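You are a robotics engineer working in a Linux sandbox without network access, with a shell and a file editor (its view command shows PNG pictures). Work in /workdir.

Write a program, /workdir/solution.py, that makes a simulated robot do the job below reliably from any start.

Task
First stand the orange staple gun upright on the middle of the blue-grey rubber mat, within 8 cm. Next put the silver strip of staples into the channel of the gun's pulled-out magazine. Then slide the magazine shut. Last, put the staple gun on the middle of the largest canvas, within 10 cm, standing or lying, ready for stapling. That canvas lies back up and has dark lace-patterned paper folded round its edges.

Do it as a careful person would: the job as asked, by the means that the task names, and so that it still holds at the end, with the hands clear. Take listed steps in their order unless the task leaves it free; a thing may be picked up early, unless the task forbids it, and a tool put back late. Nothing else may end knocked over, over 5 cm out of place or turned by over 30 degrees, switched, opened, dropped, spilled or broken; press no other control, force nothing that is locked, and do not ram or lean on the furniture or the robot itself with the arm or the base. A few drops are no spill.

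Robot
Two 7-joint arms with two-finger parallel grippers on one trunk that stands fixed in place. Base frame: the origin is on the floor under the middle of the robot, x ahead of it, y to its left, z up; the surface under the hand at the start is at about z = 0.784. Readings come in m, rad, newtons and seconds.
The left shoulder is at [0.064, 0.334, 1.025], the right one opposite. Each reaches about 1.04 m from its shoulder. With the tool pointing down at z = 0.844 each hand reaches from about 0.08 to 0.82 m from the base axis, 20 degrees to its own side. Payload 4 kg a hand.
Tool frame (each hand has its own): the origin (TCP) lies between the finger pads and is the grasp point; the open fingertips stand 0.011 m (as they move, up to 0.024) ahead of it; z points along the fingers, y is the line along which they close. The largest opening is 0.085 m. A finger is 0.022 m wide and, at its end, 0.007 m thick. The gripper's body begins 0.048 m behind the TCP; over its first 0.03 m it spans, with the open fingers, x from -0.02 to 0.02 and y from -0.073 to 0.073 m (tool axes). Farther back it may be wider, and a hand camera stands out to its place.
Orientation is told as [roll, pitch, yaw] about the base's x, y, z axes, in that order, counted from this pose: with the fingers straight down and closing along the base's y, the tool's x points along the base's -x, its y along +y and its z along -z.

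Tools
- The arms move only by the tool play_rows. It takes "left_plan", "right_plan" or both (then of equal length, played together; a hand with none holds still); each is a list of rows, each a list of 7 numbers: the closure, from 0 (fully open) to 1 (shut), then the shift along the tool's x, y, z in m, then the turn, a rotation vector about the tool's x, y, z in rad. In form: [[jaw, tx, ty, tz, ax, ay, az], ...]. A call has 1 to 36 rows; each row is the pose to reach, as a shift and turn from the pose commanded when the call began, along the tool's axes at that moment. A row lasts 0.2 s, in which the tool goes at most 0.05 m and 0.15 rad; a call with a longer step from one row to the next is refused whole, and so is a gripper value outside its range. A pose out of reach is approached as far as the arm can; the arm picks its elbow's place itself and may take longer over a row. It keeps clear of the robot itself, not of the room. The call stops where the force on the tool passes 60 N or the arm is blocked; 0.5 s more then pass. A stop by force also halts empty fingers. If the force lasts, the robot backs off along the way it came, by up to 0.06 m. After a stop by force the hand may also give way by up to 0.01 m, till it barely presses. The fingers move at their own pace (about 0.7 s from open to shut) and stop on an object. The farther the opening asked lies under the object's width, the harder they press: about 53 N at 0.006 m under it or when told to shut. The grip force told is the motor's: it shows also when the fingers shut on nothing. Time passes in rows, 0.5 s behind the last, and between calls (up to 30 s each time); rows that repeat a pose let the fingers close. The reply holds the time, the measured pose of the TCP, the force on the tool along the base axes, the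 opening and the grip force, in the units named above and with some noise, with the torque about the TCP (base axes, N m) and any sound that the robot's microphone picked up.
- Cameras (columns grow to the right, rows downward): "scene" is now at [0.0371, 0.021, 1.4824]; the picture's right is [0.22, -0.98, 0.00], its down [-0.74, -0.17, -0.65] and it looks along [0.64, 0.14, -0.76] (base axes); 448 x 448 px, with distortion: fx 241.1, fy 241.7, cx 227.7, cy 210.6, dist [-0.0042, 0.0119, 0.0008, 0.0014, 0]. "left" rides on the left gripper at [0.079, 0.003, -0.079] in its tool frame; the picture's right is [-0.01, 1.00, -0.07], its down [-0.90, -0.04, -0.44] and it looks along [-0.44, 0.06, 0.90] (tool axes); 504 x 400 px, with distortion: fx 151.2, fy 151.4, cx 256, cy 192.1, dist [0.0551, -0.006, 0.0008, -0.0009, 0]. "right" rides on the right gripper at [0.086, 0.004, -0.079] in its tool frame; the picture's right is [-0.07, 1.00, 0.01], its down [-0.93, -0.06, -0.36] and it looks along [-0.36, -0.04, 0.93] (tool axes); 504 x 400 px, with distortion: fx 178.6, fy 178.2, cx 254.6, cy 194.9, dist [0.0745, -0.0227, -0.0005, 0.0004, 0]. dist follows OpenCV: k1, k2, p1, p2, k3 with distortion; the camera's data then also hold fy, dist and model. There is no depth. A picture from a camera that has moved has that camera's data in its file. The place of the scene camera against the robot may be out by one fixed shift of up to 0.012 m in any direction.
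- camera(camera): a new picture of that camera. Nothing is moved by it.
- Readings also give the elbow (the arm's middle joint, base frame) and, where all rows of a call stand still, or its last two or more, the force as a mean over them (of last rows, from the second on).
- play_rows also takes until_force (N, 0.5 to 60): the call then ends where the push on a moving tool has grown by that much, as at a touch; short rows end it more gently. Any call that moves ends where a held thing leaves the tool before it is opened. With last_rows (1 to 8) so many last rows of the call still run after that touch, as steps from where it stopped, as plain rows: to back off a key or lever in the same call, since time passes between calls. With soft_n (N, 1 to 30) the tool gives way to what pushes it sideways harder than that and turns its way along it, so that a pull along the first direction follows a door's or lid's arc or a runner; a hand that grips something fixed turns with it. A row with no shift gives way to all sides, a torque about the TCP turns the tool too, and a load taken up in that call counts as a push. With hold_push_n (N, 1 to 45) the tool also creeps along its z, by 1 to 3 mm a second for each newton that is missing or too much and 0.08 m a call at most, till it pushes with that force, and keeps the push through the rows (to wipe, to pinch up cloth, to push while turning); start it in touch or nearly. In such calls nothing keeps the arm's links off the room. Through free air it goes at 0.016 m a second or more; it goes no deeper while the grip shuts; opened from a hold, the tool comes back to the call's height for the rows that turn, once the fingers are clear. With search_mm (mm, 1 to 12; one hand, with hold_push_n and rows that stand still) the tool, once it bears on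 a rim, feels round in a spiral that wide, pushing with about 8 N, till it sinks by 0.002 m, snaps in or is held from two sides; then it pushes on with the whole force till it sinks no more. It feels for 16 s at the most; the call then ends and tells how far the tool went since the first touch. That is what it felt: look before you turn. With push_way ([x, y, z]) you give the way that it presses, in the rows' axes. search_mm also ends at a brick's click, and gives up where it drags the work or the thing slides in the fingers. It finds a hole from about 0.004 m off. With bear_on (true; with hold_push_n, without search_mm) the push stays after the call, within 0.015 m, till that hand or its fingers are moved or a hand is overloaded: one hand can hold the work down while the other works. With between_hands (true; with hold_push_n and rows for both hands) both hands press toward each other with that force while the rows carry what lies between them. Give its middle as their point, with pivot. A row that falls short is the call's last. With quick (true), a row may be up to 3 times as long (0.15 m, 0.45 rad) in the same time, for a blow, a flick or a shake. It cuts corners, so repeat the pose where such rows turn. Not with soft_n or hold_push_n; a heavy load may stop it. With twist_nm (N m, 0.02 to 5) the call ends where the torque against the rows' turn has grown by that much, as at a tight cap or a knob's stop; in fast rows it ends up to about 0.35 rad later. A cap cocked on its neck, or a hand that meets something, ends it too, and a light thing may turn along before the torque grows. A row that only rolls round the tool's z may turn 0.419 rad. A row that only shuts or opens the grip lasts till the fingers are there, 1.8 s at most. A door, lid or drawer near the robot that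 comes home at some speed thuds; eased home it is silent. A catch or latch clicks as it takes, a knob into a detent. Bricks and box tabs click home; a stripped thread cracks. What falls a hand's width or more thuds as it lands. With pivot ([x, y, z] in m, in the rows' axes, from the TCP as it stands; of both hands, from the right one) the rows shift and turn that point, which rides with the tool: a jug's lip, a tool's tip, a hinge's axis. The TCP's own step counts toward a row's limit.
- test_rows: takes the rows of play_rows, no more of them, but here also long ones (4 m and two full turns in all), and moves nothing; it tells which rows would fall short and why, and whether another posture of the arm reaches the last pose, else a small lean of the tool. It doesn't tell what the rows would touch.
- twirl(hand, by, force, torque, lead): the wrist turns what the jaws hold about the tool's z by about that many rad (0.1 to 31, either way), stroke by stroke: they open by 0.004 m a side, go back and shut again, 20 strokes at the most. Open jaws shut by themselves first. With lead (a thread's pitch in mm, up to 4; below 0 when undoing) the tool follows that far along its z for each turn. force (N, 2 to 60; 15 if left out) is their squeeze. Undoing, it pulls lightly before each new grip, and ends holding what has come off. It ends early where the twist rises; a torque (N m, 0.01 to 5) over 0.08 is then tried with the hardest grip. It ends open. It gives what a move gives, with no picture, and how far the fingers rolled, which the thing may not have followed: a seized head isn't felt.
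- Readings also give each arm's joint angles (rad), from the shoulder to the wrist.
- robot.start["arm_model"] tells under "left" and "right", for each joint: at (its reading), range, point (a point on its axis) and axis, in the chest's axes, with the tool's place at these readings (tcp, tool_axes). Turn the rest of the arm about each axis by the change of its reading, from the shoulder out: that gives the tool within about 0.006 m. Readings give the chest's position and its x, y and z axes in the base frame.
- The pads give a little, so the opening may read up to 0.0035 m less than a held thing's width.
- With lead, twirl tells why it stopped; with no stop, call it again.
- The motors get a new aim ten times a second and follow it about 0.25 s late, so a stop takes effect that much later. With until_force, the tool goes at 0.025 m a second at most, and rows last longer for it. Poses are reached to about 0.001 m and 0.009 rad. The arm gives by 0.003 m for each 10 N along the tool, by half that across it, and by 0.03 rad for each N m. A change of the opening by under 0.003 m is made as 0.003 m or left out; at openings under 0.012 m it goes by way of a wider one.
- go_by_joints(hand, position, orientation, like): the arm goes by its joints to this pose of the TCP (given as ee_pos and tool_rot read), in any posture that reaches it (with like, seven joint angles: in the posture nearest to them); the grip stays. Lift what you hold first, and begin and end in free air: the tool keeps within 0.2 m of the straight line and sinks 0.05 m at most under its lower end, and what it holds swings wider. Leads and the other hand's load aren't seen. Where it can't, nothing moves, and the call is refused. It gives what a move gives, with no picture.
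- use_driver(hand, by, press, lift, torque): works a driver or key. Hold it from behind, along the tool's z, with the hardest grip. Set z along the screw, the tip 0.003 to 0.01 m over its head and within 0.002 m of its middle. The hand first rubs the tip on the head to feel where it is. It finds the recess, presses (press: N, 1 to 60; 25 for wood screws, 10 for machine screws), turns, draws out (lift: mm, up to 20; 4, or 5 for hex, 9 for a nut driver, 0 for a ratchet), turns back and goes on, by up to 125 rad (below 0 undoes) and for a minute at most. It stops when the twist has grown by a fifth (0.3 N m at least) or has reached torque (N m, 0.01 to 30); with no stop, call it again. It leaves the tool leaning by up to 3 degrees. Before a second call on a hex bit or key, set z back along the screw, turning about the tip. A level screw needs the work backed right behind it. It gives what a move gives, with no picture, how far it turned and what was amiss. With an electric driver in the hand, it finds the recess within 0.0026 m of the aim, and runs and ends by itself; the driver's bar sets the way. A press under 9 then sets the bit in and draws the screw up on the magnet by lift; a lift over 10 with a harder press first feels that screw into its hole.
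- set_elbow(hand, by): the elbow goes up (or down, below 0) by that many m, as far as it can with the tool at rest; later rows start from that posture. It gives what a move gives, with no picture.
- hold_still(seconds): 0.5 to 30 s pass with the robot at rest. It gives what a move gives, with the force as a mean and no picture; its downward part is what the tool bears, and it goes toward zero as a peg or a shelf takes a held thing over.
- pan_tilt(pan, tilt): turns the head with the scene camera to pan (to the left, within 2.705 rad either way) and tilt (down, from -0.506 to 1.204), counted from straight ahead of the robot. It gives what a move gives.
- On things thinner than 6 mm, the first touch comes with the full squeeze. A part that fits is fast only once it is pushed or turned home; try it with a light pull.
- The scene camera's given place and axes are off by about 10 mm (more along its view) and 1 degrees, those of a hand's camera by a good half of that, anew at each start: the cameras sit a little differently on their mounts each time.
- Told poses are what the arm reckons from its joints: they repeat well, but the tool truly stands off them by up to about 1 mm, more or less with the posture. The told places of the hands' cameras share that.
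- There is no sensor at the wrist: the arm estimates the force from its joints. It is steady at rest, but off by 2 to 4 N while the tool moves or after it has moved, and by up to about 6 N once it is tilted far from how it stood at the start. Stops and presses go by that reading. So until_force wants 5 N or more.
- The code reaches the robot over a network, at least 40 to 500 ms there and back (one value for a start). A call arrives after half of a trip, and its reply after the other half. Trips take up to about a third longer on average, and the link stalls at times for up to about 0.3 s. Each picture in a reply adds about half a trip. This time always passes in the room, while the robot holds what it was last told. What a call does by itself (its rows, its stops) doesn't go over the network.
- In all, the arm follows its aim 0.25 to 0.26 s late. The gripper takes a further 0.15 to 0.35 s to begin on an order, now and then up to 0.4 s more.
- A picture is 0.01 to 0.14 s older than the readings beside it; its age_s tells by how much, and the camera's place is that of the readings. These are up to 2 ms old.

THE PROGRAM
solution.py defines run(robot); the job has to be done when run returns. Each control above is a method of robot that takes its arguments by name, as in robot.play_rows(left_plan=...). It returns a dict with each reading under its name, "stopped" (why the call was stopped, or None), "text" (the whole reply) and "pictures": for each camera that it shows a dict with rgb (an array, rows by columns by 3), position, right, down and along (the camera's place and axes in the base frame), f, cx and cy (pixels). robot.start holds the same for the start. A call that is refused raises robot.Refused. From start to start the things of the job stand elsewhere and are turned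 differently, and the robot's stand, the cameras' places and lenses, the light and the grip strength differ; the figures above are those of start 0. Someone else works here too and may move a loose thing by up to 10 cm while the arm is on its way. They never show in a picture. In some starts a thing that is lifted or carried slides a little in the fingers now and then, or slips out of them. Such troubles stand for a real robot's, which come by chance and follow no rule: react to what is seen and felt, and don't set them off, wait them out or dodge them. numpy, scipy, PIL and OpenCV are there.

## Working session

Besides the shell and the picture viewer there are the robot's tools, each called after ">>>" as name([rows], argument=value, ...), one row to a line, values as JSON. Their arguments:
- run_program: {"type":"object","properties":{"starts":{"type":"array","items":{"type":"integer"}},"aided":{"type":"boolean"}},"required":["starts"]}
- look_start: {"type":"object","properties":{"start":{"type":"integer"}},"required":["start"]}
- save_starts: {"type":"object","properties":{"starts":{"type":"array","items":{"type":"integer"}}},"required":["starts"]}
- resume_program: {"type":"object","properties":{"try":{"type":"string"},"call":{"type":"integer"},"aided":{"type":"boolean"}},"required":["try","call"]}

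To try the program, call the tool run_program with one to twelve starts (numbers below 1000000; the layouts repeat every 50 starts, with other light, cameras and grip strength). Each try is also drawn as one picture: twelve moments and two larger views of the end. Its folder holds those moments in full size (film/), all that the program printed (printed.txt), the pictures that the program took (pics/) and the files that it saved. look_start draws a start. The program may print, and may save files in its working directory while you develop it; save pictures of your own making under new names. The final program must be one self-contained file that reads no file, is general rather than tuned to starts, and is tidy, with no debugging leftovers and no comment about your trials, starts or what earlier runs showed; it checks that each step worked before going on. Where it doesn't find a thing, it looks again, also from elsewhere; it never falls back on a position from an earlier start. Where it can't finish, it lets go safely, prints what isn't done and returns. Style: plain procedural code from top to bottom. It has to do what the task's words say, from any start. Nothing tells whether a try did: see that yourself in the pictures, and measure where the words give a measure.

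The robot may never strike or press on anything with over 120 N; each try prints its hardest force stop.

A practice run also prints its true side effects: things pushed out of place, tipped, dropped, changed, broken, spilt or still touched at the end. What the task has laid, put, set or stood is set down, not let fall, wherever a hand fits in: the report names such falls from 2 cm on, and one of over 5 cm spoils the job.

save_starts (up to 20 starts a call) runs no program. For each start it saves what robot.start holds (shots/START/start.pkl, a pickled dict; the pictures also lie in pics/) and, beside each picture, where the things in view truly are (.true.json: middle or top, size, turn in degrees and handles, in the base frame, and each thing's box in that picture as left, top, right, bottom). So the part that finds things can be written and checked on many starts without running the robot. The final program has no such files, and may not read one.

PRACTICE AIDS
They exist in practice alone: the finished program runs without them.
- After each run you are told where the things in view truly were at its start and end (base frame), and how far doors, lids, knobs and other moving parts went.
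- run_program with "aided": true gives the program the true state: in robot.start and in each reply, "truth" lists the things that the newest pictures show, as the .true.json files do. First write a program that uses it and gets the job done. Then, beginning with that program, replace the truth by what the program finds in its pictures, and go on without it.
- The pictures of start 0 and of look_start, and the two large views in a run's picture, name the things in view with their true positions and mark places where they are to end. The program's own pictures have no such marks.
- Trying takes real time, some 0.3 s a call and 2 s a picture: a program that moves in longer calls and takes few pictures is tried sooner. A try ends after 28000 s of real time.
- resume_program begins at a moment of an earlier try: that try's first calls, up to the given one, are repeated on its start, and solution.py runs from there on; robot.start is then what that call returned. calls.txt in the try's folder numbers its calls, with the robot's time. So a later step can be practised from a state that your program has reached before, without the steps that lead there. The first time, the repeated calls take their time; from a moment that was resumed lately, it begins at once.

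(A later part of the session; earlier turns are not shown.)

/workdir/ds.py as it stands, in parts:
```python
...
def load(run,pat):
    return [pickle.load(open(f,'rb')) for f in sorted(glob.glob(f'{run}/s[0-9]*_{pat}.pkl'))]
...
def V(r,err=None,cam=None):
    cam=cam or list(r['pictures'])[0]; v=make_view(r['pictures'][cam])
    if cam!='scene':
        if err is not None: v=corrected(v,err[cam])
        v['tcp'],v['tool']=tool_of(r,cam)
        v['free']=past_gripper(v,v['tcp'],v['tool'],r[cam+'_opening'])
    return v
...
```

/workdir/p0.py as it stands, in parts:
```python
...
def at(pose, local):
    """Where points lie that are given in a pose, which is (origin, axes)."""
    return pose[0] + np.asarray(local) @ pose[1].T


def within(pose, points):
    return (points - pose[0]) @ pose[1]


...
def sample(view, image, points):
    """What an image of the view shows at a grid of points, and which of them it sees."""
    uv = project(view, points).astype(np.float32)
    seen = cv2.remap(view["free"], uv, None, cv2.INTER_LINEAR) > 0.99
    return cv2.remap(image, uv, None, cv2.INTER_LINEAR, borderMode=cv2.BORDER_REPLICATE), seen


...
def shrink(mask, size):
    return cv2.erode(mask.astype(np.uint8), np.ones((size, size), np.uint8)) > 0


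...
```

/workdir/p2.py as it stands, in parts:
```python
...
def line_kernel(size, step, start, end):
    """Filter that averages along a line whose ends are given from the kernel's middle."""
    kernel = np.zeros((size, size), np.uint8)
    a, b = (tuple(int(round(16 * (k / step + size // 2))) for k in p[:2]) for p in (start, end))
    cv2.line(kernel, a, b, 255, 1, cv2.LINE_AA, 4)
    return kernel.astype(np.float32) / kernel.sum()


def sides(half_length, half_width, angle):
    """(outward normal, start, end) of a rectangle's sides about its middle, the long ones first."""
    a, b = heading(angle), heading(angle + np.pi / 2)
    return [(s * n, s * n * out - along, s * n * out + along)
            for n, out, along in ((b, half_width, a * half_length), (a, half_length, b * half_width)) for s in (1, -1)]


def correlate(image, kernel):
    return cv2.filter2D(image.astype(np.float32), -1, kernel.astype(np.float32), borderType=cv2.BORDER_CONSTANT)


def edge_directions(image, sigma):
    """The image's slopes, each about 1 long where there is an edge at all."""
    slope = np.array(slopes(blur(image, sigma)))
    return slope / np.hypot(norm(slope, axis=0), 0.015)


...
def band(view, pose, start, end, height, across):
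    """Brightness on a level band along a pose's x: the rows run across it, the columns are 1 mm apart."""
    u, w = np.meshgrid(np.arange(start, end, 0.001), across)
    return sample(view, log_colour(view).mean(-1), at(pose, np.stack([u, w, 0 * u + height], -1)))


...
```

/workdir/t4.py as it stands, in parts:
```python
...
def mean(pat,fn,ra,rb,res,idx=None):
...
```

```bash
cd /workdir && cat p2.py && cat t56.py
```

```text
# ---------------------------------------------------------------- finding the mat, the canvas and the strip
# Edges are (half length, half width, 1 or -1 as the colour gets warmer or cooler outward).
# Warmth is a weighted sum of the logarithms of red, green and blue.

MAT = SimpleNamespace(name="mat", height=0.006, edges=[(0.155, 0.075, 1)], warmth=[1.0, 0.0, -1.0], least=0.48)
CANVAS = SimpleNamespace(name="canvas", height=0.014, edges=[(0.113, 0.113, 1), (0.147, 0.147, -1)],
                         warmth=[1.9, -2.2, 0.0], least=0.42)
WALL_TOP = 0.011
CAP_OUT = 0.199
STRIP_HEIGHT = 0.008


def slopes(image):
    return [cv2.Sobel(image, -1, dx, 1 - dx, scale=1 / 8) for dx in (1, 0)]


def line_kernel(size, step, start, end):
    """Filter that averages along a line whose ends are given from the kernel's middle."""
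    kernel = np.zeros((size, size), np.uint8)
    a, b = (tuple(int(round(16 * (k / step + size // 2))) for k in p[:2]) for p in (start, end))
    cv2.line(kernel, a, b, 255, 1, cv2.LINE_AA, 4)
    return kernel.astype(np.float32) / kernel.sum()


def sides(half_length, half_width, angle):
    """(outward normal, start, end) of a rectangle's sides about its middle, the long ones first."""
    a, b = heading(angle), heading(angle + np.pi / 2)
    return [(s * n, s * n * out - along, s * n * out + along)
            for n, out, along in ((b, half_width, a * half_length), (a, half_length, b * half_width)) for s in (1, -1)]


def correlate(image, kernel):
    return cv2.filter2D(image.astype(np.float32), -1, kernel.astype(np.float32), borderType=cv2.BORDER_CONSTANT)


def edge_directions(image, sigma):
    """The image's slopes, each about 1 long where there is an edge at all."""
    slope = np.array(slopes(blur(image, sigma)))
    return slope / np.hypot(norm(slope, axis=0), 0.015)


def either_way(v):
    """A level direction with its angle doubled, which is the same for its opposite."""
    return [v[0] ** 2 - v[1] ** 2, 2 * v[0] * v[1]]


def find_rectangle(views, thing, centre, reach):
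    """The likeliest place of the mat or the canvas within reach of centre, as (middle, angle, score)."""
    step = 0.004
    radius = max(np.hypot(a, b) for a, b, _ in thing.edges) + 3 * step
    grid = level_grid(centre, reach + radius, step)
    total, count = 0.0, 0.0
    for view in views:
        colour, seen = sample(view, blur(log_colour(view), 1.0), grid)
        seen = shrink(seen & (sample(view, view["to_orange"], grid)[0] > 0), 5)
        warmer, brighter = edge_directions(colour @ thing.warmth, 1.2), edge_directions(colour.mean(-1), 0.8)
        total = total + seen * np.array([*2 * warmer, *either_way(brighter)]) / 3
        count = count + seen
    field = total / np.maximum(count, 1)
    allowed = (norm(grid - centre, axis=-1) < reach).astype(np.uint8)
    best = (centre, 0.0, -1.0)
    for angle in np.radians(np.arange(0, 180, 2)):
        lines = [([*sign * n[:2], *either_way(n)], norm(p - q), line_kernel(2 * int(radius / step) + 1, step, p, q))
                 for a, b, sign in thing.edges for n, p, q in sides(a, b, angle)]
        score = sum(correlate(field[k], sum(way[k] * length * line for way, length, line in lines)) for k in range(4))
        _, top, _, (col, row) = cv2.minMaxLoc(score / sum(line[1] for line in lines), allowed)
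        best = max(best, (grid[row, col], angle, top), key=lambda found: found[2])
    return best


def sharp_edges(views, grid):
    """On a level grid: the strength (xx, xy, yy) of sharp edges, where it is coloured, and where no view sees it."""
    step = norm(grid[0, 1] - grid[0, 0])
    total, weights = 0.0, 0.0
    for view in views:
        colour, seen = sample(view, log_colour(view), grid)
        grey, seen = colour.mean(-1), shrink(seen, 5)
        gx, gy = slopes((blur(grey, 0.0007 / step) - 0.9 * blur(grey, 0.0025 / step)) * 0.001 / step)
        size = np.hypot(gx, gy)
        floor = max(0.008, 5 * np.median(size[seen])) if seen.any() else 1.0
        edges = np.array([gx * gx, gx * gy, gy * gy]) / (size ** 2 + floor ** 2)
        weight = seen * (0.25 / norm(grid - view["pos"], axis=-1)) ** 3
        coloured = np.ptp(colour - np.median(log_colour(view)[view["free"] > 0], 0), axis=-1) > 0.5
        total = total + weight * np.array([*edges, coloured])
        weights = weights + weight
    mean = total / (weights + 0.05)
    return mean[:3], mean[3], weights == 0


def strip_scores(edges, coloured, unseen, step, angle):
    """How much each place looks like a speckled grey bar of the strip's size that lies by itself at this angle."""
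    a, b = heading(angle), heading(angle + np.pi / 2)
    across, lengthwise = (np.tensordot([n[0] ** 2, 2 * n[0] * n[1], n[1] ** 2], edges, 1) for n in (b, a))

    def mean_on(image, *lines):
        kernels = [line_kernel(2 * int(0.055 / step) + 1, 1000 * step, u0 * a + w0 * b, u1 * a + w1 * b)
                   for u0, w0, u1, w1 in lines]
        return correlate(image, np.mean(kernels, 0))

    flanks = mean_on(across, (-30, 5.6, 30, 5.6), (-30, -5.6, 30, -5.6))
    ends = np.minimum(*(mean_on(lengthwise, (u, -5.6, u, 5.6)) for u in (-30, 30)))
    speckle = mean_on(lengthwise, *((-27, w, 27, w) for w in (-3, 0, 3)))
    streak = mean_on(across, (-27, 0, 27, 0))
    beyond = np.max([mean_on(across + 0.4 * unseen, (u, w, u + 16, w)) for u in (-52, 36) for w in (-5.6, 5.6)], 0)
    beside = mean_on(across + lengthwise, (-30, 18, 30, 18), (-30, -18, 30, -18))
    tint = mean_on(coloured, *((-27, w, 27, w) for w in (-4, 0, 4)))
    return 1.45 * flanks + 0.6 * ends + 1.5 * speckle - 0.9 * streak - 1.2 * beyond - 1.5 * beside - 1.5 * tint


def find_strips(views, centre, half, count=1):
    """The likeliest places of the strip about centre, each as (middle of its top, angle, score)."""
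    step = 0.0012 if half > 0.1 else 0.0008
    angles = np.radians(np.arange(0, 180, 4 if half > 0.1 else 2))
    grid = level_grid(centre, half + 0.055, step)
    maps = sharp_edges(views, grid)
    scores = np.array([strip_scores(*maps, step, angle) for angle in angles])
    best = scores.max(0)
    best[np.abs(grid - centre).max(-1) > half] = -1
    found = []
    for _ in range(count):
        _, top, _, (col, row) = cv2.minMaxLoc(best)
        found.append((grid[row, col], angles[scores[:, row, col].argmax()], top))
        cv2.circle(best, (col, row), int(0.035 / step), -1, -1)
    return found


def without_magazine(view, gun):
    """The view with the pulled-out magazine painted over, as its edges are much like the strip's."""
    mask = ~shrink(~prism(view, gun, [MAGAZINE]), 3)
    return dict(view, rgb=cv2.inpaint(view["rgb"], mask.astype(np.uint8), 5, cv2.INPAINT_TELEA))


def band(view, pose, start, end, height, across):
    """Brightness on a level band along a pose's x: the rows run across it, the columns are 1 mm apart."""
    u, w = np.meshgrid(np.arange(start, end, 0.001), across)
    return sample(view, log_colour(view).mean(-1), at(pose, np.stack([u, w, 0 * u + height], -1)))


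def find_cap(view, gun):
    """How far behind the gun's middle the dark cap at the magazine's end stands."""
    grey, seen = band(view, gun, 0.09, 0.225, 0.02, np.arange(-0.025, 0.0251, 0.001))
    brighter = edge_directions(grey / 3, 0.8) * shrink(seen, 5)
    score = sum(correlate(np.tensordot(n[:2], brighter, 1), line_kernel(31, 0.001, p, q))
                for n, p, q in sides(0.0117, 0.0078, np.pi / 2))
    return 0.09 + 0.001 * score.max(0).argmax()


def centre_on_channel(view, gun, reach, swing):
    """The gun's pose, shifted and swung so that the bright wall tops and the dark cap line up, and a score."""
    step = 0.0001
    across = np.arange(-300, 301) * step
    shifts = np.arange(-reach, reach, step)
    best = (gun, -9.0)
    for angle in np.arange(-swing, swing + 1e-4, 0.004):
        frame = axes(Z, turn(angle * Z) @ gun[1][:, 0])
        pose = at(gun, [0.17, 0, 0]) - 0.17 * frame[:, 0], frame
        grey, seen = band(view, pose, 0.112, 0.186, WALL_TOP, across)
        ridge = gaussian_filter(grey, (4, 1.5)) - gaussian_filter(grey, (15, 1.5))
        walls = (np.tanh(ridge / 0.12) * seen).sum(1) / (seen.sum(1) + 8)
        grey, seen = band(view, pose, 0.193, 0.202, 0.02, across)
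        cap = (np.tanh(gaussian_filter(grey, (5, 1), (1, 0)) / 0.02) * seen).mean(1)
        score = sum(np.interp(shifts + side * 0.0078, across, walls)
                    + 0.5 * side * np.interp(shifts + side * 0.0117, across, cap) for side in (1, -1))
        if score.max() > best[1]:
            best = (pose[0] + shifts[score.argmax()] * frame[:, 1], frame), score.max()
    return best


def speckle_in_channel(view, gun):
    """How speckled the channel's middle is from wall to wall: staples are, its bare floor is not."""
    grey, _ = band(view, gun, 0.118, 0.184, WALL_TOP, np.arange(-0.004, 0.0041, 0.0005))
    fine = gaussian_filter(grey, (1, 0.5)) - gaussian_filter(grey, (1, 2.5))
    return min(np.median(np.abs(half)) for half in np.array_split(fine, 2))


def find_clutter(views, centre):
    """Points about centre where the views show something that is unlike the table top."""
    grid = level_grid(centre, 0.3, 0.005)
    votes, count = 0, 0
    for view in views:
        colour, seen = sample(view, blur(log_colour(view), 1.5), grid)
        if seen.any():
            change = colour - np.median(colour[seen], 0)
            votes = votes + (seen & ((change.mean(-1) < -0.6) | (np.ptp(change, axis=-1) > 0.6)))
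            count = count + seen
    return grid[shrink(votes > 0.6 * count, 2)]
from ds import *
S=pickle.load(open('caps.pkl','rb'))
for div in (1,2,3,5):
  o=[]
  for f,gun,g,s in S:
    v=V(r:=pickle.load(open(f,'rb')),r['error'])
    grey, seen = band(v, gun, 0.09, 0.225, 0.02, np.arange(-0.025, 0.0251, 0.001))
    brighter = edge_directions(grey / div, 0.8) * shrink(seen, 5)
    score = sum(correlate(np.tensordot(n[:2], brighter, 1), line_kernel(31, 0.001, p, q)) for n, p, q in sides(0.0117, 0.0078, np.pi / 2)).max(0)
    u=0.09+0.001*np.arange(len(score)); t=0.199+s-0.095
    o.append((u[score.argmax()]-t,score.max(),score[abs(u-t)>0.005].max()/score.max()))
  o=np.array(o); print(div,o.mean(0),o.min(0),o.max(0))
```

```bash
cd /workdir && sed -n 334,410p p3.py
```

```text
        if norm(at(rig.gun, grip[0]) - position) < 0.004:
            break


def grip_gun(rig, grip, width):
    blocked = touch(rig, "right", at(rig.gun, grip[0]) - hand(rig, "right")[0], 10, 0.005)
    require(not blocked or norm(at(rig.gun, grip[0]) - hand(rig, "right")[0]) < 0.004, "the fingers met something")
    require(abs(grasp(rig, "right") - width) < 0.007, "the fingers didn't get round the gun")
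    rig.grip = grip


def held_gun(rig):
    return compose(hand(rig, "right"), inverse(rig.grip))


def check_grip(rig):
    """Looks how the handle sits in the fingers now. Returns whether it has stayed put."""
    view = picture(rig, "right")
    before = held_gun(rig)
    gun, match = fit_gun(view, before, [0.008, 0.008, 0.003, 0.15, 0.08, 0.15], at(rig.grip, [0, 0, 0.005]))
    if match < 0.6:
        return True
    rig.grip = compose(inverse(gun), hand(rig, "right"))
    return norm(gun[0] - before[0]) < 0.007 and norm(turn_of(gun[1] @ before[1].T)) < 0.07


def carry_to(rig, origin, frame):
    move(rig, "right", *compose((origin, frame), rig.grip), step=0.025)


def lower_gun(rig, place):
    require(touch(rig, "right", (place[0][2] - 0.015 - held_gun(rig)[0][2]) * Z, 7, 0.003), "nothing bears the gun")
    rig.gun = held_gun(rig)


def leave_gun(rig, spare):
    release(rig, "right", spare)
    for side in HOME:
        go_home(rig, side)


def handle_grip(gun):
    """The grip on the lying gun's handle from straight above."""
    side = upper_side(gun)
    return np.array([0.008, side * 0.013, 0.09]), axes(-side * Y, side * np.array([-0.906, 0, 0.423]))


def base_grip(gun):
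    """The grip on the lying gun's base, with the fingers slanting away from the robot so that they reach far."""
    side, away = upper_side(gun), np.sign((gun[0] - SHOULDER) @ gun[1][:, 0])
    return np.array([-0.012, side * 0.012, 0.0235]), axes([0.79 * away, -0.62 * side, 0], side * Y)


def open_round_handle(rig, grip):
    """Opens the fingers while they go back to where they first took the handle; farther up they catch on the lever."""
    rear, stages = rig.gun[1][:, 0], np.linspace(0.65, 0.46, 6)
    for _ in range(4):
        back = rig.gun[1] @ ((grip[0] - within(rig.gun, hand(rig, "right")[0])) * [1, 0, 1])
        if abs(back @ rear) < 0.006:
            return set_jaws(rig, "right", stages[-1])
        for closure in stages:
            rig.jaw["right"], rig.trail["right"] = min(closure, rig.jaw["right"]), []
            play(rig, "right", back / len(stages))
        dragged = rig.gun[0] + flat(back) / 2, rig.gun[1]
        rig.gun, _ = fit_gun(picture(rig, "right"), dragged, [0.01, 0.003, 0.002, 0.02, 0.02, 0.03])
    raise Setback("a finger is caught under the lever")


def stand_up_by_handle(rig, place):
    """Takes the lying gun by its handle, rolls it upright and stands it at a place."""
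    grip, frame = handle_grip(rig.gun), axes(Z, upper_side(rig.gun) * Y)
    rig.jaw["right"] = 0.48
    come_up_to_gun(rig, grip, 0.045)
    grip_gun(rig, grip, THICKNESS)
    play(rig, "right", 0.04 * Z, step=0.02)
    check_grip(rig)
    for stage in (([0.505, -0.19, rig.table + 0.04], turn(np.pi / 4 * Y) @ frame),
```

```bash
cd /workdir && cat p0.py p1.py
```

```text
"""Stands the staple gun on the mat, loads and shuts its magazine, and puts it on the largest canvas.

The right hand handles the gun; the left hand handles the strip and pushes the magazine.
"""
from itertools import product
from types import SimpleNamespace

import cv2
import numpy as np
from numpy.linalg import norm
from scipy.ndimage import gaussian_filter, map_coordinates
from scipy.optimize import least_squares
from scipy.spatial.transform import Rotation

X, Y, Z = np.eye(3)
DOWN = np.diag([-1.0, 1.0, -1.0])


# ---------------------------------------------------------------- geometry

def unit(v):
    return np.asarray(v, float) / norm(v)


def turn(vector):
    """Rotation matrix of a rotation vector."""
    return cv2.Rodrigues(np.asarray(vector, float))[0]


def turn_of(matrix):
    return Rotation.from_matrix(matrix).as_rotvec()


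def heading(angle):
    return np.array([np.cos(angle), np.sin(angle), 0.0])


def azimuth(v):
    return np.arctan2(v[1], v[0])


def flat(v):
    return np.array([v[0], v[1], 0.0])


def axes(z, x):
    """Axes (as columns) with this z, and with x as near to the given one as it can be."""
    z = unit(z)
    x = unit(x - z * (z @ x))
    return np.column_stack([x, np.cross(z, x), z])


def at(pose, local):
    """Where points lie that are given in a pose, which is (origin, axes)."""
    return pose[0] + np.asarray(local) @ pose[1].T


def within(pose, points):
    return (points - pose[0]) @ pose[1]


def compose(pose, local_pose):
    return at(pose, local_pose[0]), pose[1] @ local_pose[1]


def inverse(pose):
    return -pose[0] @ pose[1], pose[1].T


# ---------------------------------------------------------------- pictures

def corrected(view, error):
    """The view with its camera shifted and turned by error, in the camera's own axes."""
    return dict(view, pos=view["pos"] + error[:3] @ view["R"], R=turn(error[3:]) @ view["R"])


def project(view, points):
    """Pixels of points; those behind the camera or far aside land outside the picture."""
    q = (points - view["pos"]) @ view["R"].T
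    x, y = (q[..., i] / np.maximum(q[..., 2], 1e-3) for i in (0, 1))
    k1, k2, p1, p2, k3 = view["dist"]
    r2 = np.minimum(x * x + y * y, view["rim"])
    gain = 1 + k1 * r2 + k2 * r2 ** 2 + k3 * r2 ** 3 + np.clip(2 * (p1 * y + p2 * x), -0.02, 0.02)
    return np.stack([x * gain + p2 * r2, y * gain + p1 * r2], -1) * view["f"] + view["c"]


def rays(view, pixels):
    seen = (pixels - view["c"]) / view["f"]
    k1, k2, p1, p2, k3 = view["dist"]
    q = seen
    for _ in range(8):
        r2 = np.minimum((q * q).sum(-1, keepdims=True), view["rim"])
        gain = 1 + k1 * r2 + k2 * r2 ** 2 + k3 * r2 ** 3 + 2 * (q @ [[p2], [p1]])
        q = (seen - r2 * [p2, p1]) / gain
    return q @ view["R"][:2] + view["R"][2]


def on_level(view, pixels, height):
    d = rays(view, pixels)
    return view["pos"] + d * (height - view["pos"][2]) / np.minimum(d[..., 2:], -1e-3)


def make_view(picture):
    height, width = picture["rgb"].shape[:2]
    f = np.array([picture["f"], picture.get("fy", picture["f"])])
    return {"rgb": np.ascontiguousarray(picture["rgb"], np.uint8), "pos": np.array(picture["position"], float),
            "R": np.array([picture["right"], picture["down"], picture["along"]], float),
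            "f": f, "c": np.array([picture["cx"], picture["cy"]]), "dist": picture.get("dist", [0] * 5),
            "rim": 0.27 * (height ** 2 + width ** 2) / f[0] ** 2, "free": np.ones((height, width), np.float32)}


def past_gripper(view, tcp, tool, opening):
    """Mask of the pixels of a hand's picture that its own gripper leaves free."""
    height, width = view["free"].shape
    d = rays(view, np.stack(np.meshgrid(np.arange(0.5, width, 2), np.arange(0.5, height, 2)), -1)) @ tool
    eye = (view["pos"] - tcp) @ tool
    tip = 0.027 - 0.013 * (opening / 0.085) ** 2
    hidden = np.zeros(d.shape[:2], bool)
    for x, ahead in ((-0.013, tip), (0.0, tip), (0.014, tip), (0.022, tip - 0.04)):
        p = eye + d * (x - eye[0]) / np.minimum(d[..., :1], -1e-3)
        out = np.abs(p[..., 1]) - opening / 2
        hidden |= (out > -0.001) & (p[..., 2] < np.minimum(ahead, tip - 1.5 * (out - 0.012))) | (p[..., 2] < -0.045)
    return cv2.resize((~hidden).astype(np.float32), (width, height), interpolation=cv2.INTER_NEAREST)


def level_grid(centre, half, step, angle=0.0):
    """Points of a level square about centre; the columns run along angle."""
    a = np.arange(-round(half / step), round(half / step) + 1) * step
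    return centre + a[None, :, None] * heading(angle) + a[:, None, None] * heading(angle + np.pi / 2)


def sample(view, image, points):
    """What an image of the view shows at a grid of points, and which of them it sees."""
    uv = project(view, points).astype(np.float32)
    seen = cv2.remap(view["free"], uv, None, cv2.INTER_LINEAR) > 0.99
    return cv2.remap(image, uv, None, cv2.INTER_LINEAR, borderMode=cv2.BORDER_REPLICATE), seen


def blur(image, sigma):
    return cv2.GaussianBlur(image, (0, 0), sigma)


def shrink(mask, size):
    return cv2.erode(mask.astype(np.uint8), np.ones((size, size), np.uint8)) > 0


def log_colour(view):
    return np.log(view["rgb"].astype(np.float32) + 20)


# ---------------------------------------------------------------- camera calibration

def table_matches(views, height):
    """Pixel pairs of patches of the table top that two of the views both show."""
    centre = flat(np.mean([on_level(v, v["c"] - [0, 50], height) for v in views], 0)) + height * Z
    step, half, reach = 0.0015, 14, 20
    grid = level_grid(centre, 0.33, step)
    maps = []
    for view in views:
        grey, seen = sample(view, blur(log_colour(view).mean(-1), 0.6), grid)
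        seen &= norm(grid - view["pos"], axis=-1) < 1.9 * (view["pos"][2] - height)
        maps.append((np.tanh((blur(grey, 1.0) - blur(grey, 3.5)) / 0.03), shrink(seen, 2 * half + 7)))
    places = range(half + reach, len(grid) - half - reach, 16)
    matches = []
    for i, (a, seen_a) in enumerate(maps):
        for j, (b, seen_b) in enumerate(maps[:i]):
            pairs = []
            for r, c in [(r, c) for r in places for c in places if seen_a[r, c] and seen_b[r, c]]:
                n = half + reach
                score = cv2.matchTemplate(b[r - n:r + n + 1, c - n:c + n + 1],
                                          a[r - half:r + half + 1, c - half:c + half + 1], cv2.TM_CCOEFF_NORMED)
                _, best, _, (x, y) = cv2.minMaxLoc(score)
                if best < 0.5 or min(x, y) < 1 or max(x, y) >= 2 * reach:
                    continue
                peak = [k - reach + (s[2] - s[0]) / (4 * s[1] - 2 * s[0] - 2 * s[2] + 1e-9)
                        for k, s in ((x, score[y, x - 1:x + 2]), (y, score[y - 1:y + 2, x]))]
                if cv2.circle(score, (x, y), 4, 0, -1).max() < best - 0.1:
                    pairs.append([grid[r, c], grid[r, c] + step * flat(peak)])
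            if pairs:
                pairs = np.array(pairs)
                matches.append((i, j, project(views[i], pairs[:, 0]), project(views[j], pairs[:, 1])))
    return matches


def calibrate(views, height):
    """How a hand's camera truly sits, the table's height, and how many patches agree on that."""
    def misfit(x):
        fixed = [corrected(v, x[:6]) for v in views]
        return np.concatenate([(on_level(fixed[i], a, x[6]) - on_level(fixed[j], b, x[6]))[:, :2]
                               for i, j, a, b in matches])

    x = np.r_[np.zeros(6), height]
    for scales in ((0.01, 0.005, 0.003, 0.002, 0.001), (0.002, 0.001, 0.001, 0.0007)):
        matches = table_matches([corrected(v, x[:6]) for v in views], x[6])
        if not matches:
            return np.zeros(6), height, 0
        for scale in scales:
            weight = 1 / (1 + (misfit(x) ** 2).sum(1, keepdims=True) / scale ** 2) / scale
            x = least_squares(lambda x: np.r_[(misfit(x) * weight).ravel(), x[:3] / 0.005, x[3:6] / 0.008],
                              x, x_scale=0.01, max_nfev=4).x
    return x[:6], x[6], int((norm(misfit(x), axis=1) < 0.001).sum())


# ---------------------------------------------------------------- finding the gun
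# A gun pose is (origin, frame): the middle of its sole, and as columns the directions
# to its rear, to its side and to its top. Outlines are (rearward, upward, half thickness).

BODY = np.array([(-65, 17, 13), (93, 17, 13), (94, 36, 13), (86, 51, 13), (70, 68, 11.5), (50, 82, 10), (25, 97, 8),
                 (0, 108.5, 7), (-23, 115, 7), (-59, 117, 10), (-72, 116, 11), (-86, 109, 11), (-94, 59, 13.5),
                 (-73, 54.5, 13.5)]) / 1000
HOLE = np.array([(-52, 58, 13), (-40, 47, 13), (53, 46.5, 13), (50, 54, 9), (41, 61, 10), (19, 74, 11), (-2, 83, 10),
                 (-15, 87, 9), (-40, 88, 10), (-48, 83, 13)]) / 1000
LEVER = np.array([(-57, 117, 10), (-34, 135, 10), (8, 146, 10), (63, 151, 10), (97, 146, 10), (92, 131, 10),
                  (60, 134, 10), (10, 128, 10), (-25, 115, 10)]) / 1000
NOSE = np.array([(-92, 2, 12), (-62, 2, 12), (-72, 53, 12), (-94, 57, 12)]) / 1000
MAGAZINE = np.array([(90, 0, 10), (188, 0, 10), (191, 0, 13), (204, 0, 13), (204, 22, 13), (191, 22, 13),
                     (188, 12, 10), (90, 12, 10)]) / 1000
HEAD = BODY[-5:]
GUN_MIDDLE = np.array([0.0, 0.0, 0.0595])


def faces(outline):
    return np.array([outline[:, [0, 2, 1]] * [1, side, 1] for side in (1, -1)])


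def prism(view, pose, outlines):
    """Mask of a slab of the gun whose faces have these outlines."""
    mask = np.zeros(view["free"].shape, np.uint8)
    rings = [np.round(np.clip(project(view, at(pose, faces(o))), -3000, 3000) * 8).astype(np.int32) for o in outlines]
    for side in (0, 1):
        cv2.fillPoly(mask, [ring[side] for ring in rings], 1, shift=3)
    for a, b in rings:
        for quad in np.stack([a, np.roll(a, 1, 0), np.roll(b, 1, 0), b], 1):
            cv2.fillPoly(mask, [quad], 1, shift=3)
    return mask > 0


def signed_distance(mask):
    inside, outside = (cv2.distanceTransform(m.astype(np.uint8), cv2.DIST_L2, 5) for m in (mask, ~mask))
    return np.clip(np.where(mask, 0.5 - inside, outside - 0.5), -300, 300)


def read(image, pixels):
    return map_coordinates(image, [pixels[..., 1], pixels[..., 0]], order=1, mode="nearest")


def mark_orange(view):
    """Adds the orange patches of the picture to the view."""
    rgb = blur(view["rgb"].astype(np.float32), 0.7)
    red, green = rgb[..., 0] + 10, rgb[..., 1] + 10
    cast = np.clip(np.median(red / green), 0.8, 1.2)
    excess = red - np.minimum(green * cast, 265)
    share = excess / red
    near, about = (cv2.dilate(excess, np.ones((n, n))) for n in (5, 41))
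    mask = (share > 0.14) & (excess > 0.4 * about) | (red > 230) & (red - green > 30) & (excess > 20)
    mask = mask & (excess > 0.45 * near) | (share > 0.5) & (excess > 30) & (excess > 0.25 * about)
    _, labels = cv2.connectedComponents(mask.astype(np.uint8), connectivity=4)
    strong = np.bincount(labels.ravel(), ((share > 0.36) & (excess > 45) & mask).ravel())
    view["patches"] = labels * (strong > 3 + 0.03 * np.bincount(labels.ravel()))[labels]
    view["orange"] = view["patches"] > 0
    view["to_orange"] = blur(signed_distance(view["orange"]), 0.8)
    view["clear"] = (view["free"] > 0) & ((rgb[..., 0] < 240) | view["orange"])


def gun_shape(view, pose):
    """Where the gun would show orange."""
    shape = prism(view, pose, [BODY, HOLE])
    eye = within(pose, view["pos"])
    if eye[2] > 0.12:
        shape &= ~prism(view, pose, [LEVER])
    if eye[0] < -0.095:
        shape = shape & ~prism(view, pose, [NOSE]) | prism(view, pose, [HEAD])
    return shape


def gun_match(view, pose):
    """Overlap, 0 to 1, of the gun in this pose with the orange patches that it touches."""
    shape, clear = gun_shape(view, pose), view["clear"]
    touched = np.bincount(view["patches"][shape], minlength=view["patches"].max() + 1) > 0
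    orange = touched[view["patches"]] & view["orange"]
    return np.count_nonzero(shape & orange & clear) / (np.count_nonzero((shape | orange) & clear) + 20)


def fit_gun(view, guess, leeway, pivot=GUN_MIDDLE):
    """Fits the gun's silhouette. leeway: how far it may shift along, and turn about, its own axes."""
    rings = [ring for outline in (BODY, HOLE) for ring in faces(outline)]
    rim = np.concatenate([np.linspace(a, b, int(norm(a - b) / 0.004) + 1, endpoint=False)
                          for ring in rings for a, b in zip(ring, np.roll(ring, 1, 0))]
                         + [faces(BODY)[0] * [1, k, 1] for k in np.linspace(-0.7, 0.7, 7)])
    inner = np.pad(shrink(view["clear"], 5)[3:-3, 3:-3], 3).astype(np.float32)

    def pose(x):
        frame = guess[1] @ turn(x[3:])
        return at(guess, pivot + x[:3]) - frame @ pivot, frame

    def misfit(change):
        gaps = read(view["to_orange"], project(view, at(pose(x + change), rim[used])))
        return np.r_[weight * gaps, (x + change) / leeway]

    x = np.zeros(6)
    for scale in (30, 15, 8, 4, 2, 1.5, 1.5):
        cover = cv2.blur(gun_shape(view, pose(x)).astype(np.float32), (3, 3))
        pixels = project(view, at(pose(x), rim))
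        used = (np.abs(read(cover, pixels) - 0.55) < 0.38) & (read(inner, pixels) > 0.9)
        if used.sum() < 10:
            break
        weight = 0.5 / np.sqrt(scale) / np.hypot(1, (read(view["to_orange"], pixels[used]) / scale) ** 2)
        x = x + least_squares(misfit, np.zeros(6), x_scale=[0.01] * 3 + [0.1] * 3, max_nfev=6).x
    return pose(x), gun_match(view, pose(x))


def stands(pose):
    return pose[1][2, 2] > 0.9


def fit_resting_gun(view, guess):
    standing, lying = [0.05, 0.05, 0.002, 0.01, 0.01, 0.3], [0.05, 0.004, 0.05, 0.05, 0.5, 0.04]
    return fit_gun(view, guess, standing if stands(guess) else lying)


def orange_patches(view, least):
    """The pixels of the largest orange patches, the largest first."""
    sizes = np.bincount(view["patches"].ravel())
    return [np.argwhere(view["patches"] == label)[::3, ::-1]
            for label in 1 + np.argsort(-sizes[1:])[:3] if sizes[label] >= least]


def search_gun(view, table):
    """The gun as it lies or stands in a picture from above, and how well that matches."""
    guesses = []
    for pixels in orange_patches(view, 60):
        area = np.maximum(-rays(view, pixels)[:, 2], 0.3) ** -3.0
        for side in (1, -1, 0):
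            if side:
                middle = np.average(on_level(view, pixels, table + 0.016), 0, area)
            else:
                middle = on_level(view, pixels.mean(0), table + 0.063)
            for angle in np.radians(np.arange(0, 360, 20)):
                frame = axes(side * np.cross(heading(angle), Z) if side else Z, heading(angle))
                pose = middle - frame @ [-0.01, 0, 0.058], frame
                guesses.append((gun_match(view, pose), side, pose))
    guesses.sort(key=lambda g: -g[0])
    fits = [fit_resting_gun(view, g[2]) for side in (1, -1, 0) for g in [g for g in guesses if g[1] == side][:3]]
    return max(fits, key=lambda fit: fit[1], default=(None, 0.0))
```

```bash
cd /workdir && cat ds.py dbg.py pre.py e7.py sm.sh mg.sh lg.sh ed.py; ls
```

```text
import pickle,glob,numpy as np
np.set_printoptions(precision=4, suppress=True, linewidth=200)
def load(run,pat):
    return [pickle.load(open(f,'rb')) for f in sorted(glob.glob(f'{run}/s[0-9]*_{pat}.pkl'))]
def tru(r):
    t=r['truth']; t=t.get('things',t) if isinstance(t,dict) else t
    return {x['name']:x for x in t}
def start(run): return pickle.load(open(run+'/start.pkl','rb'))
RUNS=sorted(glob.glob('runs/009_start[2456]')+glob.glob('runs/010_*')+glob.glob('runs/011_*'),key=lambda s:int(s.split('start')[1]))
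import re,time
exec(open('/workdir/p0.py').read())
def tool_of(r,h): return np.array(r[h+'_ee_pos']),Rotation.from_euler('xyz',r[h+'_tool_rot']).as_matrix()@DOWN
def V(r,err=None,cam=None):
    cam=cam or list(r['pictures'])[0]; v=make_view(r['pictures'][cam])
    if cam!='scene':
        if err is not None: v=corrected(v,err[cam])
        v['tcp'],v['tool']=tool_of(r,cam)
        v['free']=past_gripper(v,v['tcp'],v['tool'],r[cam+'_opening'])
    return v
def table_true(run):
    return tru(start(run))['strip of staples']['foot_top_z'][0]
import os
CAL=pickle.load(open('cal.pkl','rb')) if os.path.exists('cal.pkl') else {}
def gun_t(r):
    T=tru(r)
    U=unit(T['staple magazine']['axis']); W=unit(T['staple gun lever']['axis']); Vv=unit(np.cross(U,W))
    return np.array(T['staple gun']['centre'])-0.0595*Vv,np.column_stack([U,np.cross(Vv,U),Vv])
exec(open('/workdir/p1.py').read())
from montage import mont
def draw_gun(v,pose):
    im=v['rgb'].copy()
    for m,c in ((v['orange'],(0,0,255)),(v['free']>0,(255,255,0)))+(((prism(v,pose,[BODY,HOLE]),(0,255,0)),) if pose else ()):
        im[m&~shrink(m,3)]=c
    return im
def perr(p,t):
    if p is None: return np.ones(6)*999
    return np.r_[(at(p,GUN_MIDDLE)-at(t,GUN_MIDDLE))@t[1]*1000,np.degrees(turn_of(t[1].T@p[1]))]
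exec(open('/workdir/p2.py').read())
def W(f):
    r=pickle.load(open(f,'rb')); v=V(r,r['error']); mark_orange(v); v['r']=r; v['table']=r['table']; return v
def G(pat): return sorted(glob.glob(pat),key=lambda s:[int(x) for x in re.findall(r'\d+',s)])


import pickle, time, traceback
np.set_printoptions(precision=4, suppress=True, linewidth=220)
def _f(x):
    if isinstance(x, dict): return 'view%s' % x.get('n', '') if 'rgb' in x else 'dict'
    if isinstance(x, (tuple, list)): return '(' + ' '.join(_f(y) for y in x) + ')'
    if isinstance(x, np.ndarray):
        if x.shape == (3, 3): return 'rpy' + str(np.round(Rotation.from_matrix(x).as_euler('xyz', degrees=True), 1))
        return str(x) if x.size < 9 else 'arr%d' % len(x)
    if isinstance(x, float): return '%.4f' % x
    return str(x)
class Spy:
    def __init__(s, robot): s.r = robot; s.start = robot.start; s.Refused = robot.Refused; s.n = 0; s.last = robot.start; s.stack = []
    def __getattr__(s, name):
        def call(**kw):
            if 'HOOK' in globals(): HOOK(s, name, kw)
            try: r = getattr(s.r, name)(**kw)
            except s.Refused as e: print('REFUSED', name, {k: v for k, v in kw.items() if 'plan' not in k}, e); raise
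            s.n += 1
            if name == 'camera':
                d = dict(s.last); d.update(r); d['error'] = dict(s.rig.error); d['table'] = s.rig.table
                pickle.dump(d, open('s%03d_%s.pkl' % (s.n, s.stack[-1] if s.stack else ''), 'wb'))
                if 'truth' in r:
                    t = r['truth']; T = {x['name']: x for x in (t.get('things', t) if isinstance(t, dict) else t)}
                    o = ''
                    if all(k in T for k in ('staple gun', 'staple magazine', 'staple gun lever')):
                        U = unit(T['staple magazine']['axis']); V = unit(np.cross(U, T['staple gun lever']['axis']))
                        o += _f((np.array(T['staple gun']['centre']) - 0.0595 * V, np.column_stack([U, np.cross(V, U), V])))
                    for k in ('strip of staples', 'silicone iron rest', 'large canvas'):
                        if k in T: o += ' %s %s %s/%s' % (k[:5], T[k]['centre'], T[k]['yaw'], T[k].get('tilt'))
                    print('   %d pic %s TRUE %s' % (s.n, kw['camera'], o))
                return r
            s.last = r
            h = kw.get('hand') or ('left' if 'left_plan' in kw else 'right' if 'right_plan' in kw else None)
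            if h and name != 'test_rows':
                print('   %d %s %s t%.0f %s F%s o%.4f/%.0f q%s el%.2f %s %s %s' % (s.n, name[:6], h[0].upper(), r['time_s'], r[h + '_ee_pos'], r[h + '_ft_force'], r[h + '_opening'], r[h + '_finger_force'], np.round(r[h + '_joint angles'], 2), r[h + '_elbow'][2], kw.get('until_force', ''), (r['stopped'] or '')[:70], [x for x in r['text'].split('\n') if 'heard' in x] or ''))
            return r
        return call
def _wrap(name):
    g = globals(); f = g[name]
    def w(*a, **k):
        if a and isinstance(a[0], SimpleNamespace): SPY.rig = a[0]
        SPY.stack.append(name); t = time.process_time()
        try: r = f(*a, **k)
        finally: SPY.stack.pop()
        print('>', '/'.join(SPY.stack[-1:] + [name]), _f(r), '%.1fs' % (time.process_time() - t)); return r
    g[name] = w
for _n in '''survey calibrate search_gun fit_resting_gun find_rectangle find_strips centre_on_channel speckle_in_channel find_gun find_flat_thing follow place_on_mat place_on_canvas
 crown_is_up free_spot roll_strip come_up_to_gun check_grip leave_gun look_into_channel hover_over_strip find_strip take_strip seat_strip shut_magazine put_gun_on_canvas let_go do_job'''.split(): _wrap(_n)
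_fit = fit_gun
def fit_gun(*a, **k):
    r = _fit(*a, **k)
    if SPY.stack[-1] != 'fit_resting_gun': print('> fit', SPY.stack[-1], _f(r), 'guess', _f(a[1]))
    return r
_frg = fit_resting_gun
def fit_resting_gun(view, guess):
    if SPY.stack[-1] != 'search_gun': return _frg(view, guess)
    import io, contextlib
    with contextlib.redirect_stdout(io.StringIO()): return _frg(view, guess)
_run = run
def run(robot):
    global SPY
    SPY = Spy(robot); pickle.dump(robot.start, open('start.pkl', 'wb'))
    try: _run(SPY)
    except Exception: print(traceback.format_exc())
    print('END t', SPY.last['time_s'], 'calls', SPY.n)
    print(' ' * 2600)
# usage: pre.py run > prelude that defines prepare(rig)
import sys,glob,pickle,numpy as np
run='runs/'+sys.argv[1]
r=pickle.load(open(sorted(glob.glob(run+'/s[0-9]*.pkl'))[-1],'rb'))
print(f'''

def prepare(rig):
    SPY.rig = rig; SPY.stack.append('x')
    rig.error = {{k: np.array(v) for k, v in { {k:v.tolist() for k,v in r['error'].items()} }.items()}}
    rig.table = {float(r['table'])}
    rig.now = rig.robot.hold_still(seconds=0.5)


def true_gun(rig, cam='left'):
    r = rig.robot.camera(camera=cam)
    t = r['truth']; T = {{x['name']: x for x in (t.get('things', t) if isinstance(t, dict) else t)}}
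    U = unit(T['staple magazine']['axis']); V = unit(np.cross(U, T['staple gun lever']['axis']))
    print('LEVER', T['staple gun lever'].get('now'))
    return np.array(T['staple gun']['centre']) - 0.0595 * V, np.column_stack([U, np.cross(V, U), V])
''')

_job = do_job
def do_job(rig):
    if not rig.views:
        prepare(rig)
        rig.gun = true_gun(rig); rig.gun = upright(rig.gun[0], azimuth(rig.gun[1][:, 0]))
        p, t = hand(rig, 'left'); rig.strip = flat(p) + (rig.table + 0.008) * Z, unit(flat(t[:, 0])); rig.face_in_doubt = True
        rig.jaw['left'] = 1 - rig.now['left_opening'] / 0.086
        rise(rig, 'left')
        rig.views = [look_at(rig, 'left', s, 0.33, a, 5) for s, a in ((LEFT_FIELD, 0), (LEFT_FIELD, -80), ((0.45, 0.05), -80))]
        go_home(rig, 'left')
    _job(rig)
#!/bin/bash
# summary of runs
for d in $(ls -d /workdir/runs/$1_* | sort -t t -k3 -n); do echo "== $(basename $d)"; grep -E "^(Setback|While|Not done|END|Traceback|REFUSED|[A-Za-z]*Error)" $d/printed.txt | cut -c1-220; done
#!/bin/bash
# margins
for d in /workdir/runs/$1_*; do f=$d/printed.txt
x=$(grep -E "speckle_in_channel" $f | awk '{printf "%.1f ", $3*1000}'); c=$(grep -E "centre_on_channel" $f | sed 's/.*\]) //; s/).*//' | awk '{printf "%.1f ", $1}')
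g=$(grep -E "search_gun|fit_resting_gun|^> fit look" $f | sed 's/ guess.*//; s/.*\]) //; s/).*//' | awk '{printf "%.2f ", $1}')
h=$(grep -E "^> .*/find_strips" $f | sed 's/^[^]]*\] //; s/).*//' | awk '{printf "%.2f ", $2}')
k=$(grep -E "survey/calibrate" $f | sed 's/.*\] //; s/).*//' | awk '{printf "%s ", $2}')
echo "${d##*start} cal $k| strip $h| sp $x| ch $c| gun $g"; grep -E "^(Setback|While|Not done|Traceback|REFUSED|[A-Za-z]*Error)" $f | cut -c1-160; done
#!/bin/bash
# lg.sh run from to : compact log between call numbers
awk -v a=$2 -v b=$3 '/^   [0-9]+ /{n=$1} n>=a && n<=b' /workdir/runs/$1/printed.txt | sed 's/ silic.*large/ large/; s/strip \[[^]]*\] [^ ]*//; s/play_r //; s/stopped in row/row/; s/ (right hand)//; s/ (left hand)//' | grep -v -E "^> .* (None|view|True|False) [0-9.]*s$" | cut -c1-${4:-190}
import re
def sub(file, old, new):
    s = open(file).read()
    assert s.count(old) == 1, (file, s.count(old), old[:60])
    open(file, 'w').write(s.replace(old, new))
def func(file, name, new):
    s = open(file).read()
    m = re.search(r'^def %s\([^\n]*\n(?:(?:[ \t][^\n]*)?\n)*' % name, s, re.M)
    assert m, name
    t = s[:m.start()] + (new.strip('\n') + '\n\n\n' if new else '') + s[m.end():]
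    open(file, 'w').write(t.rstrip('\n') + '\n')
F.npy
build.sh
cal.pkl
canv.pkl
caps.pkl
dbg.py
ds.py
e0.py
e1.py
e2.py
e3.py
e4.py
e5.py
e6.py
e7.py
e8.py
e9.py
ed.py
lg.sh
ls.sh
mc.py
mg.sh
mk.py
montage.py
mp.py
old
p0.py
p1.py
p2.py
p3.py
pics
pre.py
runs
shots
sm.sh
solution.py
start0
t1.py
t10.py
t11.py
t12.py
t13.py
t14.py
t15.py
t16.py
t17.py
t18.py
t19.py
t2.py
t20.py
t21.py
t22.py
t23.py
t24.py
t3.py
t30.py
t31.py
t32.py
t33.py
t34.py
t4.py
t40.py
t41.py
t42.py
t43.py
t44.py
t45.py
t46.py
t5.py
t50.py
t51.py
t52.py
t53.py
t54.py
t55.py
t56.py
t6.py
t7.py
t8.py
t9.py
tr.py
v
vis0.py
x1.py
x2.py
x3.py
x4.py
x5.py
x6.py
x7.py
xkin.py
xlib.py
```

```bash
cd /workdir && cat montage.py; cat > t57.py <<'E'
from ds import *
S=pickle.load(open('caps.pkl','rb'))
print(sorted(set(round(s[3],3) for s in S)))
ims=[]
idx=[i for i,s in enumerate(S) if s[3]<0.09][:6]+list(range(0,139,5))
for i in idx[:30]:
    f,gun,g,s=S[i]
    v=V(r:=pickle.load(open(f,'rb')),r['error'])
    u,w=np.meshgrid(np.arange(0.07,0.235,0.0005),np.arange(-0.025,0.0251,0.0005))
    im,seen=sample(v,v['rgb'],at(gun,np.stack([u,w,0*u+0.02],-1)))
    im=im.copy(); im[~seen]=im[~seen]//2+np.array([0,60,0],np.uint8)
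    cv2.putText(im,'%d %.3f'%(i,s),(2,12),0,0.4,(255,255,0))
    ims.append(im)
rows=[np.hstack(ims[k:k+3]) for k in range(0,30,3)]
from PIL import Image
Image.fromarray(np.vstack(rows)).save('v/caps.png')
E
python3 t57.py
```

```text
import sys,pickle,numpy as np,cv2
from PIL import Image
def mont(ims,cols,out,labels=None):
    h=max(i.shape[0] for i in ims); w=max(i.shape[1] for i in ims)
    rows=(len(ims)+cols-1)//cols
    M=np.zeros((rows*h,cols*w,3),np.uint8)
    for k,i in enumerate(ims):
        if i.ndim==2: i=np.dstack([i]*3)
        i=np.ascontiguousarray(i[...,:3]).copy()
        if labels: cv2.putText(i,str(labels[k]),(4,18),0,0.6,(255,255,0),2)
        M[k//cols*h:k//cols*h+i.shape[0],k%cols*w:k%cols*w+i.shape[1]]=i
    Image.fromarray(M).save(out)
if __name__=='__main__':
    cam=sys.argv[1]; a,b=int(sys.argv[2]),int(sys.argv[3])
    ims=[pickle.load(open(f'shots/{s}/start.pkl','rb'))['pictures'][cam]['rgb'] for s in range(a,b)]
    mont(ims,4,sys.argv[4],list(range(a,b)))
[0.064, 0.085, 0.092, 0.093, 0.094, 0.095]
```

View /workdir/v/caps.png

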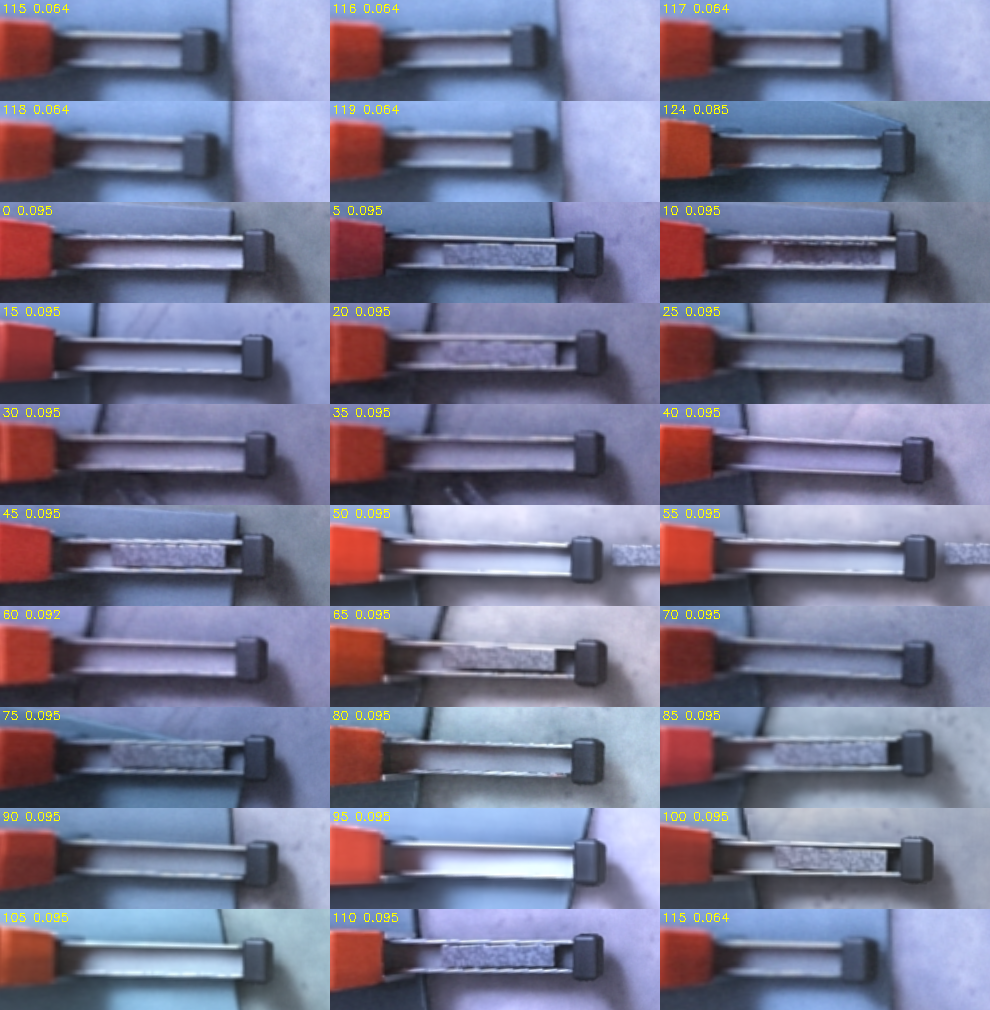

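```bash
cd /workdir && cat > t58.py <<'E'
from ds import *
S=pickle.load(open('caps.pkl','rb'))
B=[]
for f,gun,g,s in S:
    v=V(r:=pickle.load(open(f,'rb')),r['error'])
    grey, seen = band(v, gun, 0.1, 0.225, 0.02, np.arange(-0.025, 0.0251, 0.001))
    t=0.199+s-0.095+within(gun,g[0])[0]
    B.append((grey,seen,t))
for div in (1,3,6,12,30):
 for mode in ('sum','min','mix'):
  o=[]
  for grey,seen,t in B:
    brighter = edge_directions(grey / div, 0.8) * shrink(seen, 5)
    sc = np.array([correlate(np.tensordot(n[:2], brighter, 1), line_kernel(31, 0.001, p, q)) for n, p, q in sides(0.0117, 0.0078, np.pi / 2)])
    score={'sum':sc.mean(0),'min':sc.min(0),'mix':(sc.mean(0)+sc.min(0))/2}[mode].max(0)
    u=0.1+0.001*np.arange(len(score))
    o.append((u[score.argmax()]-t,score.max(),score[abs(u-t)>0.005].max()/score[abs(u-t)<=0.005].max()))
  o=np.array(o); print(div,mode,o.mean(0),o.min(0),o.max(0),(abs(o[:,0])>0.004).sum(), np.argsort(-o[:,2])[:4])
E
python3 t58.py
```

```text
1 sum [-0.0003  0.7912  0.8475] [-0.0887  0.6206  0.6693] [0.012  0.8905 1.2346] 21 [138  89   1 134]
1 min [2.1501e-03 6.2169e-01 1.6075e+13] [ -0.0088   0.3607 -14.486 ] [1.2214e-02 7.7344e-01 2.2344e+15] 39 [ 98 134 138  67]
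1 mix [0.0014 0.6988 0.9474] [-0.0096  0.5134  0.4959] [0.0128 0.8164 2.6911] 29 [ 89 138  98  91]
3 sum [-0.0005  0.7087  0.7801] [-0.0887  0.4974  0.5975] [0.012  0.8477 1.2405] 13 [ 89 138   1 134]
3 min [2.2292e-03 5.5846e-01 2.1010e+13] [ -0.0082   0.2933 -21.9194] [1.3401e-02 7.2886e-01 2.9205e+15] 24 [ 98 134 138  67]
3 mix [0.0012 0.6257 0.7951] [-0.0082  0.4165  0.3925] [0.0134 0.7788 2.4232] 21 [ 89 138   1  91]
6 sum [-0.001  0.59   0.765] [-0.0887  0.4082  0.5362] [0.012  0.7529 1.32  ] 18 [  1 138  89 134]
6 min [2.3227e-03 4.7196e-01 1.5801e+13] [ -0.0012   0.2283 -25.1492] [1.3401e-02 6.4773e-01 2.1964e+15] 19 [ 98   1 138 134]
6 mix [0.0012 0.522  0.684 ] [-0.0089  0.2779  0.3377] [0.0134 0.6964 2.1672] 16 [ 89 138  91  98]
12 sum [-0.0009  0.4252  0.7907] [-0.0887  0.2891  0.5191] [0.0124 0.5741 1.4512] 19 [  1  89 138 134]
12 min [2.2724e-03 3.2898e-01 2.0296e+13] [ -0.0012   0.1301 -27.6064] [1.3401e-02 5.1146e-01 2.8212e+15] 19 [ 98 138   1  91]
12 mix [0.0008 0.3693 0.6218] [-0.0089  0.1817  0.3029] [0.0127 0.5386 2.0071] 16 [ 89 138  91  98]
30 sum [-0.0021  0.2192  0.8714] [-0.0792  0.1549  0.5263] [0.0124 0.3013 1.734 ] 37 [  1  89 134 138]
30 min [2.0997e-03 1.5316e-01 1.8247e+13] [ -0.0014   0.0536 -29.0462] [1.3401e-02 2.7218e-01 2.5364e+15] 18 [ 98  91 138   1]
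30 mix [0.0006 0.1811 0.6335] [-0.0125  0.0929  0.3002] [0.0118 0.2867 2.3741] 14 [ 89 138   1  98]
```

```bash
cd /workdir && sed -i 's/^idx=.*/idx=[1,89,138,134,98,91,67,2,3,4,6,7,8,9,11,12,13,14,16,17,18,19,21,22,23,24,26,27,28,29]/' t57.py && python3 t57.py && python3 -c "
import pickle
S=pickle.load(open('caps.pkl','rb'))
for i in (1,89,138,134,98,91,67): print(S[i][0])"
```

```text
[0.064, 0.085, 0.092, 0.093, 0.094, 0.095]
runs/017_start14/s133_look_into_channel.pkl
runs/038_start900018/s143_look_into_channel.pkl
runs/051_start6136/s128_look_into_channel.pkl
runs/051_start5925/s136_look_into_channel.pkl
runs/050_start276/s141_look_into_channel.pkl
runs/050_start253/s133_look_into_channel.pkl
runs/029_start24/s138_look_into_channel.pkl
```

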